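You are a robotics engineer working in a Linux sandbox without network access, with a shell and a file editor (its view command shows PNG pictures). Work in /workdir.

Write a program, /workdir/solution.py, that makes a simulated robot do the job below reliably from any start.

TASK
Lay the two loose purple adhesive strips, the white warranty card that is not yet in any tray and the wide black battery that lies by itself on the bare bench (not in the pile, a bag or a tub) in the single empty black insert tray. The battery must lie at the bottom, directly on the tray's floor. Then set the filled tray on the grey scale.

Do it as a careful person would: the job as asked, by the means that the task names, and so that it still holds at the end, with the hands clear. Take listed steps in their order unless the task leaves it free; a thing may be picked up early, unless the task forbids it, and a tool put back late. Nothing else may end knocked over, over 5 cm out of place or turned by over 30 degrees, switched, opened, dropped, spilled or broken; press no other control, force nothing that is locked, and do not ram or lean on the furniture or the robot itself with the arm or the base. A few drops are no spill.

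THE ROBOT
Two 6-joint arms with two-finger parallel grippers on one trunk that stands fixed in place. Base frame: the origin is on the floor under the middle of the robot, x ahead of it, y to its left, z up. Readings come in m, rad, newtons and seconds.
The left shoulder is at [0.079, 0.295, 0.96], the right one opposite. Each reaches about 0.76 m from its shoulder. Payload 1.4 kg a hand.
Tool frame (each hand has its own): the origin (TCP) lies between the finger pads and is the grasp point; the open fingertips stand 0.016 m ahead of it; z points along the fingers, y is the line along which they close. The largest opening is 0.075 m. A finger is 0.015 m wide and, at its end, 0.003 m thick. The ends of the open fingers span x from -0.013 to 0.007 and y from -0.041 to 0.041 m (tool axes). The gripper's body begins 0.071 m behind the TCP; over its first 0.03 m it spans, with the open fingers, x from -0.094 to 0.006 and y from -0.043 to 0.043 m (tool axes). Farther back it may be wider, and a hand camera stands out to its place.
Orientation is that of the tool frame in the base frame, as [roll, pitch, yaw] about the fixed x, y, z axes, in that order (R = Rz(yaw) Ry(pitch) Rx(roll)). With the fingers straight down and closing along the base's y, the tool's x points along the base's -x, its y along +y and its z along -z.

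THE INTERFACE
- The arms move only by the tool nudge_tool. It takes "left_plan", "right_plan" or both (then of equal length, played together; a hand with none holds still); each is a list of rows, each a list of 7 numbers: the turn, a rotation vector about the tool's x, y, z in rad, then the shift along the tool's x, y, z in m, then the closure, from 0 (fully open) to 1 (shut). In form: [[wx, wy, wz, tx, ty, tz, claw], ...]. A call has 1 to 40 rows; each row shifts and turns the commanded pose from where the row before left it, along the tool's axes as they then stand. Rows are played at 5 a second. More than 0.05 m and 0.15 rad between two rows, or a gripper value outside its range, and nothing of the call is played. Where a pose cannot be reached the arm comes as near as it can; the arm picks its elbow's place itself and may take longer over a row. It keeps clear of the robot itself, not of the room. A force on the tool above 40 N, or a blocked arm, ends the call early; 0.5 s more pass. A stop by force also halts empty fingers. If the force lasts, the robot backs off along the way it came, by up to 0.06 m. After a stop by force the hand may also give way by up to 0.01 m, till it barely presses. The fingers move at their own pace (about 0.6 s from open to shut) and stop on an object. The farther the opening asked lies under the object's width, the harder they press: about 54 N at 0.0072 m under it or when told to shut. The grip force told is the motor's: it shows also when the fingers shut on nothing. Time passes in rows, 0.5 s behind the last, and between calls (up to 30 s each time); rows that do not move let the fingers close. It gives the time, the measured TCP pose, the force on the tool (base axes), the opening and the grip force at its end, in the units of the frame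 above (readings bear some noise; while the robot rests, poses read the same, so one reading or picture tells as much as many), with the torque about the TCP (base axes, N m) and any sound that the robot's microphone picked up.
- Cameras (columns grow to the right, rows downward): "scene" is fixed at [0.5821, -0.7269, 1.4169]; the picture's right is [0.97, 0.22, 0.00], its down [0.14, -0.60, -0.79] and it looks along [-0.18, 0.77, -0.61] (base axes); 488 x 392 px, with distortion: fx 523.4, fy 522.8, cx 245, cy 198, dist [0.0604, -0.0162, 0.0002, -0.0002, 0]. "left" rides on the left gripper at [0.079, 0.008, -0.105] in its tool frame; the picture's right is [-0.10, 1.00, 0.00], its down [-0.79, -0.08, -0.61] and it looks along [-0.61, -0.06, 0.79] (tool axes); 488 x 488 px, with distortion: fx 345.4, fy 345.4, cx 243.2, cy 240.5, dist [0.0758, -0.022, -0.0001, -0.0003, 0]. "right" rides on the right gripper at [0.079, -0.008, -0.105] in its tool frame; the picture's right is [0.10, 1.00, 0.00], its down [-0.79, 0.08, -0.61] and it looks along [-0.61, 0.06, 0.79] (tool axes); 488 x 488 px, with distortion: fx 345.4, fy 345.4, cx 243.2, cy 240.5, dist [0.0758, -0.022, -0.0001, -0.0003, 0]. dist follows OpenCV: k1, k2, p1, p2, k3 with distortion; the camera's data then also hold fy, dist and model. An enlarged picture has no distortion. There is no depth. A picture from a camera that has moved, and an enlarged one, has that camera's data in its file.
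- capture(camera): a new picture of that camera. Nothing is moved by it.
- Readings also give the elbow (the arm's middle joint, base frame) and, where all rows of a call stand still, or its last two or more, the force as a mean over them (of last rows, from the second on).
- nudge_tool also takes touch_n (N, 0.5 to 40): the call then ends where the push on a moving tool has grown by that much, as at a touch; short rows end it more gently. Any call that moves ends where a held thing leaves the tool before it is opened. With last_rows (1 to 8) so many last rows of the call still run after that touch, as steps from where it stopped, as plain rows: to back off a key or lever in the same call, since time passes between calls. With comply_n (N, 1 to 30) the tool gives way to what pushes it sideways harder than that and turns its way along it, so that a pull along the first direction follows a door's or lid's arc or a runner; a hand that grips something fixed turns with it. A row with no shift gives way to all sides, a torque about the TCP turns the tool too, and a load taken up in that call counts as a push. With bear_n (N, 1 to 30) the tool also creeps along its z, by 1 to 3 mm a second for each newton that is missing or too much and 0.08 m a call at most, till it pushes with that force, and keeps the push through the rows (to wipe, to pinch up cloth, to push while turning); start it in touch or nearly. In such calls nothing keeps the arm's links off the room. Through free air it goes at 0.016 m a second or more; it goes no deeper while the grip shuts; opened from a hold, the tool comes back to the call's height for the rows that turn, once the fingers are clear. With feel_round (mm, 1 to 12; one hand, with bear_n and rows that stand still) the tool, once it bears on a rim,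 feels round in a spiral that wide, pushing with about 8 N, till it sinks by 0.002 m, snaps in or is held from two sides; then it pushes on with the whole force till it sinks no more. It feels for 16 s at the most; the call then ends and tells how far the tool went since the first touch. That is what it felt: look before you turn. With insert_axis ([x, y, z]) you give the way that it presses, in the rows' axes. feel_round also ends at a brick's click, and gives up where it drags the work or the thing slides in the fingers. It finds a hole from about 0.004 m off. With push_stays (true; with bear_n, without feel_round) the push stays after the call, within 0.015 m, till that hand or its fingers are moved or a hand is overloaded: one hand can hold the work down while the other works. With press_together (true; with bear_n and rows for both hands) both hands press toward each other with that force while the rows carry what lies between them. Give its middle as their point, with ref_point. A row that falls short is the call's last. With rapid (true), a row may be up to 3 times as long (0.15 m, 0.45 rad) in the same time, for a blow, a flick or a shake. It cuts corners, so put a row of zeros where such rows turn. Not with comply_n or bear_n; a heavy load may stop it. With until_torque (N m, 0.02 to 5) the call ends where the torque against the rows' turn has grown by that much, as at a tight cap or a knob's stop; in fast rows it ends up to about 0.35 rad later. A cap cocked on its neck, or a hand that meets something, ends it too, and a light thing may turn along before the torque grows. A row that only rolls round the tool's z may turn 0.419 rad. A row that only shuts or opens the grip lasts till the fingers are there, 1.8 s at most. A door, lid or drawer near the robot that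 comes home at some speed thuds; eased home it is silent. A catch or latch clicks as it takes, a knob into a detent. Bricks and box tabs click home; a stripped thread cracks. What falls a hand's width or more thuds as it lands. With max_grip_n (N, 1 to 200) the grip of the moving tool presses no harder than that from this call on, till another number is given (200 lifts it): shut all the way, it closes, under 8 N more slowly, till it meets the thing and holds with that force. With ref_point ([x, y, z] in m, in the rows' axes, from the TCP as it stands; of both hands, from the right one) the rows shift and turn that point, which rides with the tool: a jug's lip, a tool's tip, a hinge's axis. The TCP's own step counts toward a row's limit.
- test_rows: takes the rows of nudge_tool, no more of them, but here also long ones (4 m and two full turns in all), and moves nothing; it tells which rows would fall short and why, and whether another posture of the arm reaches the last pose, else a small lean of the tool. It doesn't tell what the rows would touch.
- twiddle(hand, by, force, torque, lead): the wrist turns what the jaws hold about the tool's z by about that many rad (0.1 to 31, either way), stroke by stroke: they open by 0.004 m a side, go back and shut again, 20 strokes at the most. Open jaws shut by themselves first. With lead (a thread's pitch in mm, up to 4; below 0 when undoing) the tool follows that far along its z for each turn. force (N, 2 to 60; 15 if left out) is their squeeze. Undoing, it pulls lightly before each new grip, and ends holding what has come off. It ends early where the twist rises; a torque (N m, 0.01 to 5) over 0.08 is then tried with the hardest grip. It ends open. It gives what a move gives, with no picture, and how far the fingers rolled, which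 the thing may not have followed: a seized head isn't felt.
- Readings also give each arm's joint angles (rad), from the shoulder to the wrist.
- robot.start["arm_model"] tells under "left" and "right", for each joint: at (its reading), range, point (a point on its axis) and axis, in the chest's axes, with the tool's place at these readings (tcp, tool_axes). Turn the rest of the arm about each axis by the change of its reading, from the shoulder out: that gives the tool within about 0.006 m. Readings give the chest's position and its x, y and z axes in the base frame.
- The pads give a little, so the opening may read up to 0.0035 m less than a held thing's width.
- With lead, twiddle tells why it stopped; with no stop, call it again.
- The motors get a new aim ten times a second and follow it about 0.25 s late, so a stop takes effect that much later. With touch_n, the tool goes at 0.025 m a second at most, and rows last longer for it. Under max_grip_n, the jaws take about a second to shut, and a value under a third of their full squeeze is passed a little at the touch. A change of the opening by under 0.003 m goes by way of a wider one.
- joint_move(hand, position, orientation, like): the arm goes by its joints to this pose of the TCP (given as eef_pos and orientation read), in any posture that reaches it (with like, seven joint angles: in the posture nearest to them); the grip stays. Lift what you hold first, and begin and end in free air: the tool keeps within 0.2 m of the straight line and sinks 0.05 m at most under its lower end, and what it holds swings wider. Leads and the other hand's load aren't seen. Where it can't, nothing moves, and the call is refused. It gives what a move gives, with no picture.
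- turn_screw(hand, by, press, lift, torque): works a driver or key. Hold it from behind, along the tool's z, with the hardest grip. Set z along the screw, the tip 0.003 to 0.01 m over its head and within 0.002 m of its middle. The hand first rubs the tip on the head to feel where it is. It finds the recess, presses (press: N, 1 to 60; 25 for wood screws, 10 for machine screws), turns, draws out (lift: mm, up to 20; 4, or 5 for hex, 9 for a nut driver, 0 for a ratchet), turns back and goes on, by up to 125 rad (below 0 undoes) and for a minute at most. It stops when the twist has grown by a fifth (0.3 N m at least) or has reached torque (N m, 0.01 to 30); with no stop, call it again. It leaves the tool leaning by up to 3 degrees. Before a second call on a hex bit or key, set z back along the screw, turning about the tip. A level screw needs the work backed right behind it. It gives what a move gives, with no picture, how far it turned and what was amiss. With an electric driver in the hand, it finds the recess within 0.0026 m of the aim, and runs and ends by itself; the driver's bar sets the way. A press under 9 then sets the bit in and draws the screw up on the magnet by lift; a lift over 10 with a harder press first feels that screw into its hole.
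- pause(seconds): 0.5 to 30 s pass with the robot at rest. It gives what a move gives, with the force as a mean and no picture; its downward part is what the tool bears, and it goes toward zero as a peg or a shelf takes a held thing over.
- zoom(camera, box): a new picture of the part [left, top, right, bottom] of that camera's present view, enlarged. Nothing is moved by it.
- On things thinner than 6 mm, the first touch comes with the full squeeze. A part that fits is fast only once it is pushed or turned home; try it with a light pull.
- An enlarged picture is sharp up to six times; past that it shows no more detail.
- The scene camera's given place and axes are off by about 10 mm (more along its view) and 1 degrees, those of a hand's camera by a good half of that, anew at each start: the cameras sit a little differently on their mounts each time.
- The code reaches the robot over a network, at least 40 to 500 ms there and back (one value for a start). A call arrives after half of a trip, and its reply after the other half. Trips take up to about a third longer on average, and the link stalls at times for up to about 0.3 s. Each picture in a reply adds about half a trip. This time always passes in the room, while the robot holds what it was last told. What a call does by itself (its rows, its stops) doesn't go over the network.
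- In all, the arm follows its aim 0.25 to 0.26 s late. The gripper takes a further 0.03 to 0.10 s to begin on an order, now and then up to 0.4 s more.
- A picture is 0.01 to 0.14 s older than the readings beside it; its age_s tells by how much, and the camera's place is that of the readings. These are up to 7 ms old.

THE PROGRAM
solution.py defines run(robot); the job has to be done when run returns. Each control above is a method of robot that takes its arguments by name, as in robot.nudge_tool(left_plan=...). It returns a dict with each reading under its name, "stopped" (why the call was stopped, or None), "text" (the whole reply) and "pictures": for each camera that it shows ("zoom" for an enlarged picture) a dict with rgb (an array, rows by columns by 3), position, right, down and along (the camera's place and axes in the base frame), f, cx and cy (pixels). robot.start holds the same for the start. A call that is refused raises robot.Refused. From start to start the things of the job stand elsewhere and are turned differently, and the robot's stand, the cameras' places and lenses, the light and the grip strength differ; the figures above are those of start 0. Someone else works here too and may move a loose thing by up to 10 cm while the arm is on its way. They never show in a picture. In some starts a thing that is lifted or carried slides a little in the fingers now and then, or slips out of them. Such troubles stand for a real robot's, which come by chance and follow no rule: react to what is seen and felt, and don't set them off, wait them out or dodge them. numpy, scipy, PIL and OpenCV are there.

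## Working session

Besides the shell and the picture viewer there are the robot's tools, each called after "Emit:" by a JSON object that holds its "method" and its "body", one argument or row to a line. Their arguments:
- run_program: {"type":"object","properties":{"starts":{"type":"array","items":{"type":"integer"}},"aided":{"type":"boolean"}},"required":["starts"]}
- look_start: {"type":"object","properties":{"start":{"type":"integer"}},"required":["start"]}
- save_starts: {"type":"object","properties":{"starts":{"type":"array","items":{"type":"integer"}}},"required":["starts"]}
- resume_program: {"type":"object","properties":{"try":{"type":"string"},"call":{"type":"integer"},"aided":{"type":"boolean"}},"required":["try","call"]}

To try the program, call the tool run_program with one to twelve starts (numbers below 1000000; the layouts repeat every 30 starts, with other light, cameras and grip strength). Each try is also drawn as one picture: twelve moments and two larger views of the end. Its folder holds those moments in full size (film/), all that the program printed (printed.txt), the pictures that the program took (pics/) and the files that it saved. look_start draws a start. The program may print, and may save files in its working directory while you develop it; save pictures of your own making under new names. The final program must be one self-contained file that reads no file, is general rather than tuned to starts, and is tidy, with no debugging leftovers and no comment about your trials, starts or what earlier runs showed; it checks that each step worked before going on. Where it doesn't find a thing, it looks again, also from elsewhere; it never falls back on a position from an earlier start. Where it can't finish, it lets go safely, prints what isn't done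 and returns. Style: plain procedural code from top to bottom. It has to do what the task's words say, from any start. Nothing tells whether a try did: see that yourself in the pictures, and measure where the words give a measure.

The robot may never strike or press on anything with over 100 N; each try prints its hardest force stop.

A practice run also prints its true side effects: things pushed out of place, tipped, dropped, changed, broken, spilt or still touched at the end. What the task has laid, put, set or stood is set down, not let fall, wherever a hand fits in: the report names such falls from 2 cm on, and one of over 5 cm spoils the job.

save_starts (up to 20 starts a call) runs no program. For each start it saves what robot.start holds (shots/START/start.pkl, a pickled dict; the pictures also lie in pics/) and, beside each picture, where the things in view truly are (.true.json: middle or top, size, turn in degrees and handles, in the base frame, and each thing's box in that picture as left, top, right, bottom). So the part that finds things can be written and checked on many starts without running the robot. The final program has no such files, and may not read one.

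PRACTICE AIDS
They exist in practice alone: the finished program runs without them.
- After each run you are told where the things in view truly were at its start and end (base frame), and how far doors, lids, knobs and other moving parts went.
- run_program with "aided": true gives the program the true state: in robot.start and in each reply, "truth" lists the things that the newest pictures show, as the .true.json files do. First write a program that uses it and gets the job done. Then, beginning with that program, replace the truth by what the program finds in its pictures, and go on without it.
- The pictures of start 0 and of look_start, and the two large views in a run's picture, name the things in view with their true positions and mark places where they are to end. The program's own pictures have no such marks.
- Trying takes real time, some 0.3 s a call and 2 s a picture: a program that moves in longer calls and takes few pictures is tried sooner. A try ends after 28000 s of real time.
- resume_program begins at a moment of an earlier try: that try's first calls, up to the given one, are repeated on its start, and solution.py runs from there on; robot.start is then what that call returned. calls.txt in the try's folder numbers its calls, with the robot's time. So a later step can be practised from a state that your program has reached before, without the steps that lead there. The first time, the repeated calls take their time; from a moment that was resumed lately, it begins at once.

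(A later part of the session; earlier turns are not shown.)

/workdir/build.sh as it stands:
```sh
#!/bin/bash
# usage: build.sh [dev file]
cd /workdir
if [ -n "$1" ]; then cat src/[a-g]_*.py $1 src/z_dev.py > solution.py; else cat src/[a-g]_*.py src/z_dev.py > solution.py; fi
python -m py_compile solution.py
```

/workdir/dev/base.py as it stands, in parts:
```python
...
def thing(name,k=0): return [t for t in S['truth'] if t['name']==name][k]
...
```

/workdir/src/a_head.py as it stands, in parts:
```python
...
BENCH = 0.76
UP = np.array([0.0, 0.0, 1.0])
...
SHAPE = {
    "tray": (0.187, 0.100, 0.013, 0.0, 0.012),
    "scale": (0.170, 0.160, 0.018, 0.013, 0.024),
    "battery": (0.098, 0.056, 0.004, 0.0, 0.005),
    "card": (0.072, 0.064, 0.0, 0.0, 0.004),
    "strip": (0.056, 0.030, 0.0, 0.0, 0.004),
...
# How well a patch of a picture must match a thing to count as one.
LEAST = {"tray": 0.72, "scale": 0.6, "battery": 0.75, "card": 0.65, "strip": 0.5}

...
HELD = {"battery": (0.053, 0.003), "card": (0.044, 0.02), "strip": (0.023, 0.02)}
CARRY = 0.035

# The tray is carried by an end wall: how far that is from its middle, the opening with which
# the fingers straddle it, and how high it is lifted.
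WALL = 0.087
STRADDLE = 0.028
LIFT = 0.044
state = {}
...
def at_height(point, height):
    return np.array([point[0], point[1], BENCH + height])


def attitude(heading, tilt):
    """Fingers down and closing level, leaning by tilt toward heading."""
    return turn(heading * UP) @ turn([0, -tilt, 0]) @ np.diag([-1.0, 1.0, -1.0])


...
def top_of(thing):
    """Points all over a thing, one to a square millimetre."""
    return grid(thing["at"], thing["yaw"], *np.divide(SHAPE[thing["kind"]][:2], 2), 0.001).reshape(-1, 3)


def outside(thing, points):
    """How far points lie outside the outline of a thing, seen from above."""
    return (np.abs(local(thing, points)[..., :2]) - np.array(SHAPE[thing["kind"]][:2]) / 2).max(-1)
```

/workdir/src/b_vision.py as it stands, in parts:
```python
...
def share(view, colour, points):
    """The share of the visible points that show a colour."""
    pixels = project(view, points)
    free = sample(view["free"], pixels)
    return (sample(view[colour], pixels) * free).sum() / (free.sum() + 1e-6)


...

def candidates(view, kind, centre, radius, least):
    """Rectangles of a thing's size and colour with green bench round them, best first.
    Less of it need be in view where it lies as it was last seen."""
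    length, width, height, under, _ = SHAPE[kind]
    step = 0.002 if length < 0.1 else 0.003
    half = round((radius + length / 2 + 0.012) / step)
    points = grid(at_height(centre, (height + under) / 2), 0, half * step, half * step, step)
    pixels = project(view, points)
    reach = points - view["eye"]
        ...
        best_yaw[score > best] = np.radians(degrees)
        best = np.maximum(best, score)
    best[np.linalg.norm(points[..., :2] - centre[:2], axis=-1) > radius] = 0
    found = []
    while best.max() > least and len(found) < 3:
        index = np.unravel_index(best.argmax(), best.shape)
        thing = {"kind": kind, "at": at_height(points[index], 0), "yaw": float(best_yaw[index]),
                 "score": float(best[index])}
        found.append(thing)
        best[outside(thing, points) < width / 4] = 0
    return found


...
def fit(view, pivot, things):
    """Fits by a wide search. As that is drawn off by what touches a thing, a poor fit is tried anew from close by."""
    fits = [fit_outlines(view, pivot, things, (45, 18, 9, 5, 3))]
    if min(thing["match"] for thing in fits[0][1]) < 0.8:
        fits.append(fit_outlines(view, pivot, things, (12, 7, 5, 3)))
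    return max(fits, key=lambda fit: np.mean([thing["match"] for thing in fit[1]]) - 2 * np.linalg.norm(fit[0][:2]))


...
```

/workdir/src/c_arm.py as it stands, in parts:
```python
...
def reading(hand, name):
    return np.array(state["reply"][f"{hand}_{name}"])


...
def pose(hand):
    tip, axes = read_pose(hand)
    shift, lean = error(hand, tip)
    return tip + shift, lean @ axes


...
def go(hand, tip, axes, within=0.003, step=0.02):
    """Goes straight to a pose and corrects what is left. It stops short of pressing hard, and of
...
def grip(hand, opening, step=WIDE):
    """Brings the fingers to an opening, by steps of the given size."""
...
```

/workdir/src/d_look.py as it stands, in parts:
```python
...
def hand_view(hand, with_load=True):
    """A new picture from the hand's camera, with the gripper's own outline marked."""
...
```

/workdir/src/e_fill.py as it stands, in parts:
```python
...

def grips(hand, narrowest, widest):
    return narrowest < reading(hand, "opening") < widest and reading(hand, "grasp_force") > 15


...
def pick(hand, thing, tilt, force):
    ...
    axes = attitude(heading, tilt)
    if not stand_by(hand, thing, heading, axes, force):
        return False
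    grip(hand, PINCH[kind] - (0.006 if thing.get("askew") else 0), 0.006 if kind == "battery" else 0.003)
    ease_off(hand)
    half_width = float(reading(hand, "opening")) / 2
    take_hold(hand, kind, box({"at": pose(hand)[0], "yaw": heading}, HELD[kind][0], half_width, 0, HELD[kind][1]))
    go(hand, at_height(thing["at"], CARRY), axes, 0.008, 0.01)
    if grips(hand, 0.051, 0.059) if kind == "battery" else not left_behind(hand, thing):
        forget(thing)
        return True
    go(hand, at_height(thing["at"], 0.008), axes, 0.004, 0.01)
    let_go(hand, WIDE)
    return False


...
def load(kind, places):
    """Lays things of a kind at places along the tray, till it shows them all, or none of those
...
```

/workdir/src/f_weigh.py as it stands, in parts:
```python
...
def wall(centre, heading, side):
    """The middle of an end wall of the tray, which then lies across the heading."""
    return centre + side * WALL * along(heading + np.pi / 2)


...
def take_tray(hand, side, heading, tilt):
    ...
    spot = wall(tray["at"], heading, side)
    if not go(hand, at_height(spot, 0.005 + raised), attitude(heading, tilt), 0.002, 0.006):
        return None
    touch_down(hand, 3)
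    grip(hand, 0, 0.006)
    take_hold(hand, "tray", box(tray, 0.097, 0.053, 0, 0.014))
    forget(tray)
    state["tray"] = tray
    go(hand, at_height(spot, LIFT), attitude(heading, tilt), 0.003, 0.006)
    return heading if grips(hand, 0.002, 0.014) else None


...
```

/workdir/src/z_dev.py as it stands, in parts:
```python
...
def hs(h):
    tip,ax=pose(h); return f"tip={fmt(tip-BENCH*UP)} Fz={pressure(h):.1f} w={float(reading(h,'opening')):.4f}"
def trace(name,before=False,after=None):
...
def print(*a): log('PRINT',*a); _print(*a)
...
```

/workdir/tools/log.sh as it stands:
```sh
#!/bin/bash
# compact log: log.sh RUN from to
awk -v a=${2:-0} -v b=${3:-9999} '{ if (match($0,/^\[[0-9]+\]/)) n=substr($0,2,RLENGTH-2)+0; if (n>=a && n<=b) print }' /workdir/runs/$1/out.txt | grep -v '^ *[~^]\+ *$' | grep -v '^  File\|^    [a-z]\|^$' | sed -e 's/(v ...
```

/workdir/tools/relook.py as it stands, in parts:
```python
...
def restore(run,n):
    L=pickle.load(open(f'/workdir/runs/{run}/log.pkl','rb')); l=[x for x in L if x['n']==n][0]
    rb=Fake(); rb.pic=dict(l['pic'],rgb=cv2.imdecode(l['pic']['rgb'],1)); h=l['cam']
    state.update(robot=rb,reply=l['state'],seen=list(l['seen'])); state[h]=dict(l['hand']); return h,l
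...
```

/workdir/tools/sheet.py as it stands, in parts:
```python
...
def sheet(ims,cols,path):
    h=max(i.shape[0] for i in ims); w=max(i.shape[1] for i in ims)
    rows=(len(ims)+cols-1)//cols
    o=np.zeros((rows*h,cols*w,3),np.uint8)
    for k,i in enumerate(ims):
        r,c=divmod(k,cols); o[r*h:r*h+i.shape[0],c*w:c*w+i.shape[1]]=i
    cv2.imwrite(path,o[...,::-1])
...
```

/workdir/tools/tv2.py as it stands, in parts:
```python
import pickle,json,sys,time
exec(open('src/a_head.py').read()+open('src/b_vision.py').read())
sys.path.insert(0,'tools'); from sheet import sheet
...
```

```bash
cd /workdir && ./build.sh; python tools/dbg.py 037_start27:296 037_start27:319 037_start27:321; cat > /tmp/t.py <<'EOF'
import sys; sys.path.insert(0,'/workdir/tools')
from relook import *
for n in (319,321,324):
    h,l=restore('037_start27',n); v=hand_view(h); tip,_=pose(h)
    print(n,[(s['kind'],s['at'][:2]) for s in state['seen']])
    for kind in SHAPE:
        for c in candidates(v,kind,tip,0.08+tip[2]-BENCH+SHAPE[kind][0]/2,LEAST[kind]-0.2):
            ch,(f,)=fit(v,tip,[c]); print('  ',kind,c['at'][:2],round(c['score'],2),np.degrees(ch[:2]),round(ch[2]*1000,1),round(f['match'],2),round(f['shown'],2))
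EOF
python /tmp/t.py; grep "look.*right\|find (right" -A0 runs/037_start27/out.txt | head -0; tools/log.sh 037_start27 262 296 150 | grep "look"
```

```text
037_start27:296 tip [0.395 0.021 0.906] err [ 0.473 -5.141] 0.0013548518670964708 tray [0.474 0.106 0.76 ] true [[0.461, 0.107, 0.767]]
    [0.474 0.106] 1.03 fit [0.474 0.105] [ 1.174 -2.38 ] -5.1 m 0.99 v 0.83
    [0.47  0.102] 0.94 fit [0.474 0.105] [ 1.155 -2.378] -5.1 m 0.99 v 0.83
    walls (array([0.464, 0.086, 0.76 ]), 0.64630126953125)
037_start27:319 tip [0.387 0.023 0.915] err [ 0.814 -7.495] 0.0 tray [0.465 0.097 0.76 ] true [[0.461, 0.103, 0.767]]
    [0.465 0.097] 0.94 fit [0.475 0.101] [-0.597 -0.921] -3.9 m 0.96 v 0.94
    [0.471 0.098] 0.69 fit [0.475 0.101] [-0.601 -0.967] -4.0 m 0.96 v 0.94
    walls (array([0.467, 0.089, 0.76 ]), 0.5089161396026611)
037_start27:321 tip [0.388 0.023 0.917] err [ 0.814 -7.495] 0.0 tray [0.465 0.097 0.76 ] true [[0.461, 0.103, 0.767]]
    [0.465 0.097] 0.94 fit [0.477 0.102] [-0.491 -1.328] -5.0 m 0.99 v 0.91
    [0.472 0.098] 0.67 fit [0.477 0.102] [-0.501 -1.399] -5.1 m 0.99 v 0.91
    walls (array([0.469, 0.091, 0.76 ]), 0.4966011345386505)
319 [('scale', array([ 0.725, -0.278])), ('tray', array([0.434, 0.071]))]
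   tray [0.471 0.098] 0.69 [-0.601 -0.967] -4.0 0.96 0.94
321 [('scale', array([ 0.725, -0.278])), ('tray', array([0.434, 0.071]))]
   tray [0.472 0.098] 0.67 [-0.501 -1.399] -5.1 0.99 0.91
324 [('scale', array([ 0.725, -0.278])), ('tray', array([0.434, 0.071]))]
   tray [0.47  0.094] 0.66 [-0.561 -0.606] -4.0 0.99 0.82
   battery [0.619 0.081] 0.56 [ 0.633 -1.33 ] 1.7 0.14 0.49
[286] < look (<tray .474,.106 y144 s1.01 m0.96 v0.9>)) lean=[-0.4 -7.5] sag=-2.6 h=152
[288] < look (<tray .474,.106 y144 s1.03 m0.92 v0.9>)) lean=[ 0.1 -7.6] sag=-2.8 h=151
[290] < look (<scale .727,-.273 y121 s0.68 m1.00 v0.9>)) lean=[ 0.8 -5.6] sag=2.7 h=155
[292] < look (<scale .728,-.277 y121 s0.68 m1.00 v0.4>)) lean=[ 1.6 -4.6] sag=7.9 h=103
[294] < look (<scale .725,-.278 y120 s0.68 m1.00 v0.5>)) lean=[ 1.7 -4.7] sag=8.7 h=66
[296] < look (<tray .474,.105 y144 s0.94 m0.99 v0.8>)) lean=[-0.3 -7.7] sag=-3.8 h=141
```

```bash
cd /workdir && sed -i "s/state\[h\]\['errors'\]=list(state\[h\]\['errors'\])/state[h]['errors']=[]/" tools/regress.py && time python tools/regress.py "dict(tray=0.5,scale=0.45,battery=0.6,card=0.55,strip=0.45)" "027_*" "035_*" "037_*" "026_*"
```

```text
multiprocessing.pool.RemoteTraceback: 
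"""
Traceback (most recent call last):
  File "/workdir/tools/regress.py", line 16, in one
    hh=pose(h)[0][2]-BENCH
       ~~~~^^^
  File "<string>", line 461, in pose
  File "<string>", line 455, in error
KeyError: 'error'
"""

The above exception was the direct cause of the following exception:

Traceback (most recent call last):
  File "/workdir/tools/regress.py", line 24, in <module>
    with Pool(2) as p: res=sum(p.map(one,runs,1),[])
                               ~~~~~^^^^^^^^^^^^
KeyError: 'error'

real	4m15.047s
user	8m0.292s
sys	0m8.276s
```

```bash
cd /workdir && sed -i "s/if h=='scene' or l\['hand'\].get('mount') is None or not l\['truth'\]: continue/if h=='scene' or l['hand'].get('mount') is None or not l['truth'] or 'error' not in l['hand']: continue/" tools/regress.py && time python tools/regress.py "dict(tray=0.5,scale=0.45,battery=0.6,card=0.55,strip=0.45)" "027_*" "035_*" "037_*"
```

```text
tray true 225 score pct [0.52  0.58  0.67  0.866 1.01 ] false 9
     ('027_start7', 178, 'tray', [0.321, 0.149], 1.04, np.float64(0.86), np.float64(0.98), np.float64(0.037))
     ('037_start28', 313, 'tray', [0.37, 0.115], 0.88, np.float64(0.8), np.float64(0.97), np.float64(0.031))
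     ('027_start13', 189, 'tray', [0.654, -0.27], 0.78, np.float64(0.85), np.float64(0.8), np.float64(0.505))
     ('027_start7', 166, 'tray', [0.326, 0.146], 0.67, np.float64(0.93), np.float64(0.96), np.float64(0.033))
     ('035_start28', 375, 'tray', [0.672, -0.218], 0.66, np.float64(0.73), np.float64(0.86), np.float64(0.137))
     ('027_start13', 19, 'tray', [0.649, -0.269], 0.64, np.float64(0.71), np.float64(0.92), np.float64(0.501))
     ('027_start10', 19, 'tray', [0.659, -0.262], 0.6, np.float64(0.73), np.float64(0.84), np.float64(0.452))
     ('027_start13', 199, 'tray', [0.578, -0.164], 0.6, np.float64(0.98), np.float64(0.61), np.float64(0.375))
     ('037_start25', 29, 'tray', [0.64, -0.297], 0.53, np.float64(0.71), np.float64(1.0), np.float64(0.417))
scale true 57 score pct [0.47  0.487 0.5   0.562 0.9  ] false 0
battery true 40 score pct [0.85  0.854 0.86  0.869 0.98 ] false 0
card true 66 score pct [0.56 0.8  0.93 0.96 1.05] false 0
strip true 141 score pct [0.59  0.75  0.812 0.91  0.98 ] false 1
     ('037_start25', 161, 'strip', [0.476, 0.126], 0.52, np.float64(0.8), np.float64(1.0), np.float64(0.107))
real	4m18.288s
user	8m6.595s
sys	0m8.393s
```

```bash
cd /workdir && python - <<'EOF'
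import pickle
res=pickle.load(open('/tmp/regress.pkl','rb'))
for r in sorted([r for r in res if r[2]=='scale'],key=lambda r:r[4])[:16]: print(r[:5],float(r[5]),float(r[6]))
print()
for r in sorted([r for r in res if r[2]=='tray' and r[7]<0.04],key=lambda r:r[4])[:12]: print(r[:5],float(r[5]),float(r[6]))
EOF
```

```text
('035_start23', 340, 'scale', [0.59, -0.181], 0.47) 0.81 0.89
('027_start15', 242, 'scale', [0.597, -0.273], 0.5) 0.6 0.4
('035_start25', 19, 'scale', [0.64, -0.294], 0.5) 1.0 0.75
('037_start25', 19, 'scale', [0.639, -0.293], 0.51) 1.0 0.78
('027_start4', 204, 'scale', [0.601, -0.207], 0.53) 0.73 0.86
('027_start8', 221, 'scale', [0.623, -0.269], 0.55) 0.74 0.86
('027_start10', 186, 'scale', [0.618, -0.259], 0.57) 1.0 0.57
('027_start13', 292, 'scale', [0.64, -0.228], 0.57) 0.72 0.75
('027_start7', 218, 'scale', [0.578, -0.169], 0.57) 0.65 0.89
('027_start16', 238, 'scale', [0.666, -0.301], 0.58) 0.72 0.78
('037_start28', 362, 'scale', [0.61, -0.22], 0.59) 0.68 0.92
('027_start4', 10, 'scale', [0.593, -0.233], 0.64) 1.0 0.65
('037_start27', 328, 'scale', [0.708, -0.278], 0.64) 1.0 0.27
('027_start10', 247, 'scale', [0.618, -0.257], 0.66) 0.61 0.76
('027_start10', 178, 'scale', [0.619, -0.264], 0.67) 1.0 0.73
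('037_start27', 290, 'scale', [0.727, -0.273], 0.68) 1.0 0.89

('035_start23', 110, 'tray', [0.329, 0.12], 0.52) 0.86 0.22
('035_start26', 124, 'tray', [0.379, 0.095], 0.55) 0.61 0.31
('027_start8', 91, 'tray', [0.37, 0.067], 0.57) 0.91 0.22
('027_start8', 125, 'tray', [0.37, 0.068], 0.61) 0.91 0.23
('027_start10', 171, 'tray', [0.366, 0.079], 0.62) 0.86 0.22
('037_start27', 324, 'tray', [0.475, 0.099], 0.66) 0.99 0.82
('027_start7', 166, 'tray', [0.326, 0.146], 0.67) 0.93 0.96
('037_start27', 317, 'tray', [0.474, 0.102], 0.67) 0.96 0.94
('037_start27', 321, 'tray', [0.477, 0.102], 0.67) 0.99 0.91
('037_start27', 330, 'tray', [0.473, 0.102], 0.67) 1.0 0.75
('037_start27', 319, 'tray', [0.475, 0.101], 0.69) 0.96 0.94
('037_start27', 332, 'tray', [0.47, 0.103], 0.69) 0.95 0.64
```

```bash
cd /workdir && cat > /tmp/t.py <<'EOF'
import sys; sys.path.insert(0,'/workdir/tools')
from relook import *
ims=[]
for run,n in (('035_start25',19),('027_start10',186),('037_start27',290),('027_start13',189),('027_start13',199)):
    h,l=restore(run,n); v=hand_view(h)
    ims.append(cv2.resize(v['rgb'].astype(np.uint8),None,fx=0.6,fy=0.6))
    ims.append(cv2.resize((np.dstack([v['dark'],v['green'],v['scale']])*255).astype(np.uint8),None,fx=0.6,fy=0.6))
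sheet(ims[::2]+ims[1::2],5,'/workdir/view/m.png')
EOF
python /tmp/t.py
```

```text
(no output)
```

View /workdir/view/m.png

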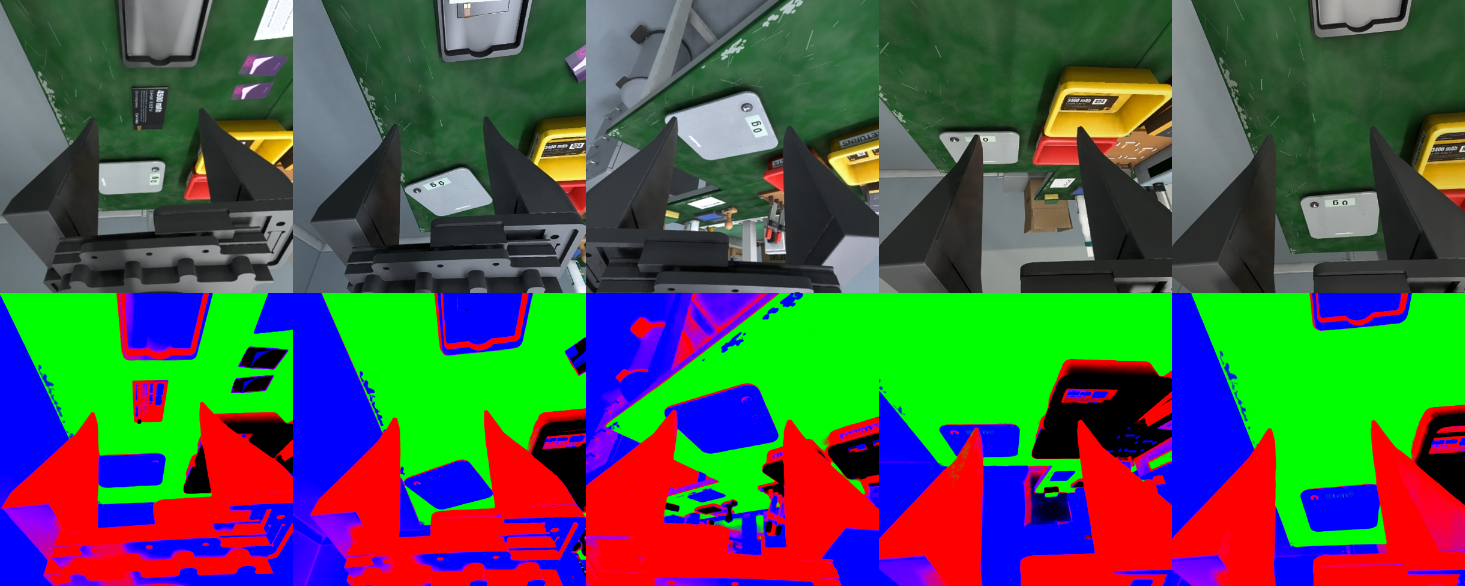

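```bash
cd /workdir && python - <<'EOF'
def sub(p,a,b):
    s=open(p).read(); assert s.count(a)==1,(p,a,s.count(a)); open(p,'w').write(s.replace(a,b))
sub('src/a_head.py','LEAST = {"tray": 0.72, "scale": 0.6, "battery": 0.75, "card": 0.65, "strip": 0.5}','LEAST = {"tray": 0.55, "scale": 0.45, "battery": 0.7, "card": 0.6, "strip": 0.55}')
sub('src/b_vision.py','''        found.append(thing)
        best[outside(thing, points) < width / 4] = 0
    return found
''','''        found.append(thing)
        best[outside(thing, points) < width / 4] = 0
    return [thing for thing in found if kind != "tray" or dark_rim(view, thing) > 0.15]
''')
sub('src/b_vision.py','''def candidates(view''','''def dark_rim(view, tray):
    points = top_of(tray)
    return share(view, "dark", points[None, outside(tray, points) > -0.014] + 0.007 * UP)


def candidates(view''')
sub('src/e_fill.py','''def grips(hand, narrowest, widest):
    return narrowest < reading(hand, "opening") < widest and reading(hand, "grasp_force") > 15
''','''def grips(hand):
    """Whether the fingers hold the battery or the tray's wall. A grip that has gone slack is renewed."""
    narrowest, widest = GRIPPED[state[hand]["holding"]]
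    asked = state[hand]["opening"]
    if narrowest < reading(hand, "opening") < widest and reading(hand, "grasp_force") < 25:
        grip(hand, asked + 0.004)
        grip(hand, asked)
    return narrowest < reading(hand, "opening") < widest and reading(hand, "grasp_force") > 8
''')
s=open('src/e_fill.py').read().replace('grips(hand, 0.051, 0.059)','grips(hand)'); open('src/e_fill.py','w').write(s)
s=open('src/f_weigh.py').read().replace('grips(hand, 0.002, 0.014)','grips(hand)'); open('src/f_weigh.py','w').write(s)
sub('src/a_head.py','CARRY = 0.035\n','''CARRY = 0.035

# The openings between which the fingers read when they hold a stiff thing.
GRIPPED = {"battery": (0.051, 0.059), "tray": (0.002, 0.014)}
''')
sub('src/f_weigh.py','''    go(hand, at_height(spot, LIFT), attitude(heading, tilt), 0.003, 0.006)
    return heading if grips(hand) else None
''','''    for height in (0.014 + raised, LIFT):
        go(hand, at_height(spot, height), attitude(heading, tilt), 0.005, 0.006)
        if not grips(hand):
            return None
    return heading
''')
sub('src/z_dev.py','''w={float(reading(h,'opening')):.4f}"''','''w={float(reading(h,'opening')):.4f} g={float(reading(h,'grasp_force')):.0f}"''')
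EOF
./build.sh; cat > /tmp/t.py <<'EOF'
import sys; sys.path.insert(0,'/workdir/tools')
from relook import *
res=[r for r in pickle.load(open('/tmp/regress.pkl','rb')) if r[2]=='tray']
_d=dark_rim; vals=[]
def dark_rim2(v,t): x=_d(v,t); vals.append((x,t)); return x
import relook; relook.dark_rim=dark_rim2
good=[];bad=[]
for r in res[::2]+[r for r in res if r[7]>0.04]:
    h,l=restore(r[0],r[1]); v=hand_view(h); tip,_=pose(h); vals.clear()
    candidates(v,'tray',tip,0.08+tip[2]-BENCH+0.094,0.5)
    for x,t in vals:
        if np.linalg.norm(t['at'][:2]-r[3])<0.04: (good if r[7]<0.04 else bad).append(x)
print(np.sort(good)[:12],np.median(good),np.sort(bad))
EOF
python /tmp/t.py
```

```text
[0.31  0.356 0.377 0.377 0.378 0.382 0.389 0.403 0.429 0.434 0.466 0.469] 0.5681219 [0.02  0.048 0.048 0.075]
```

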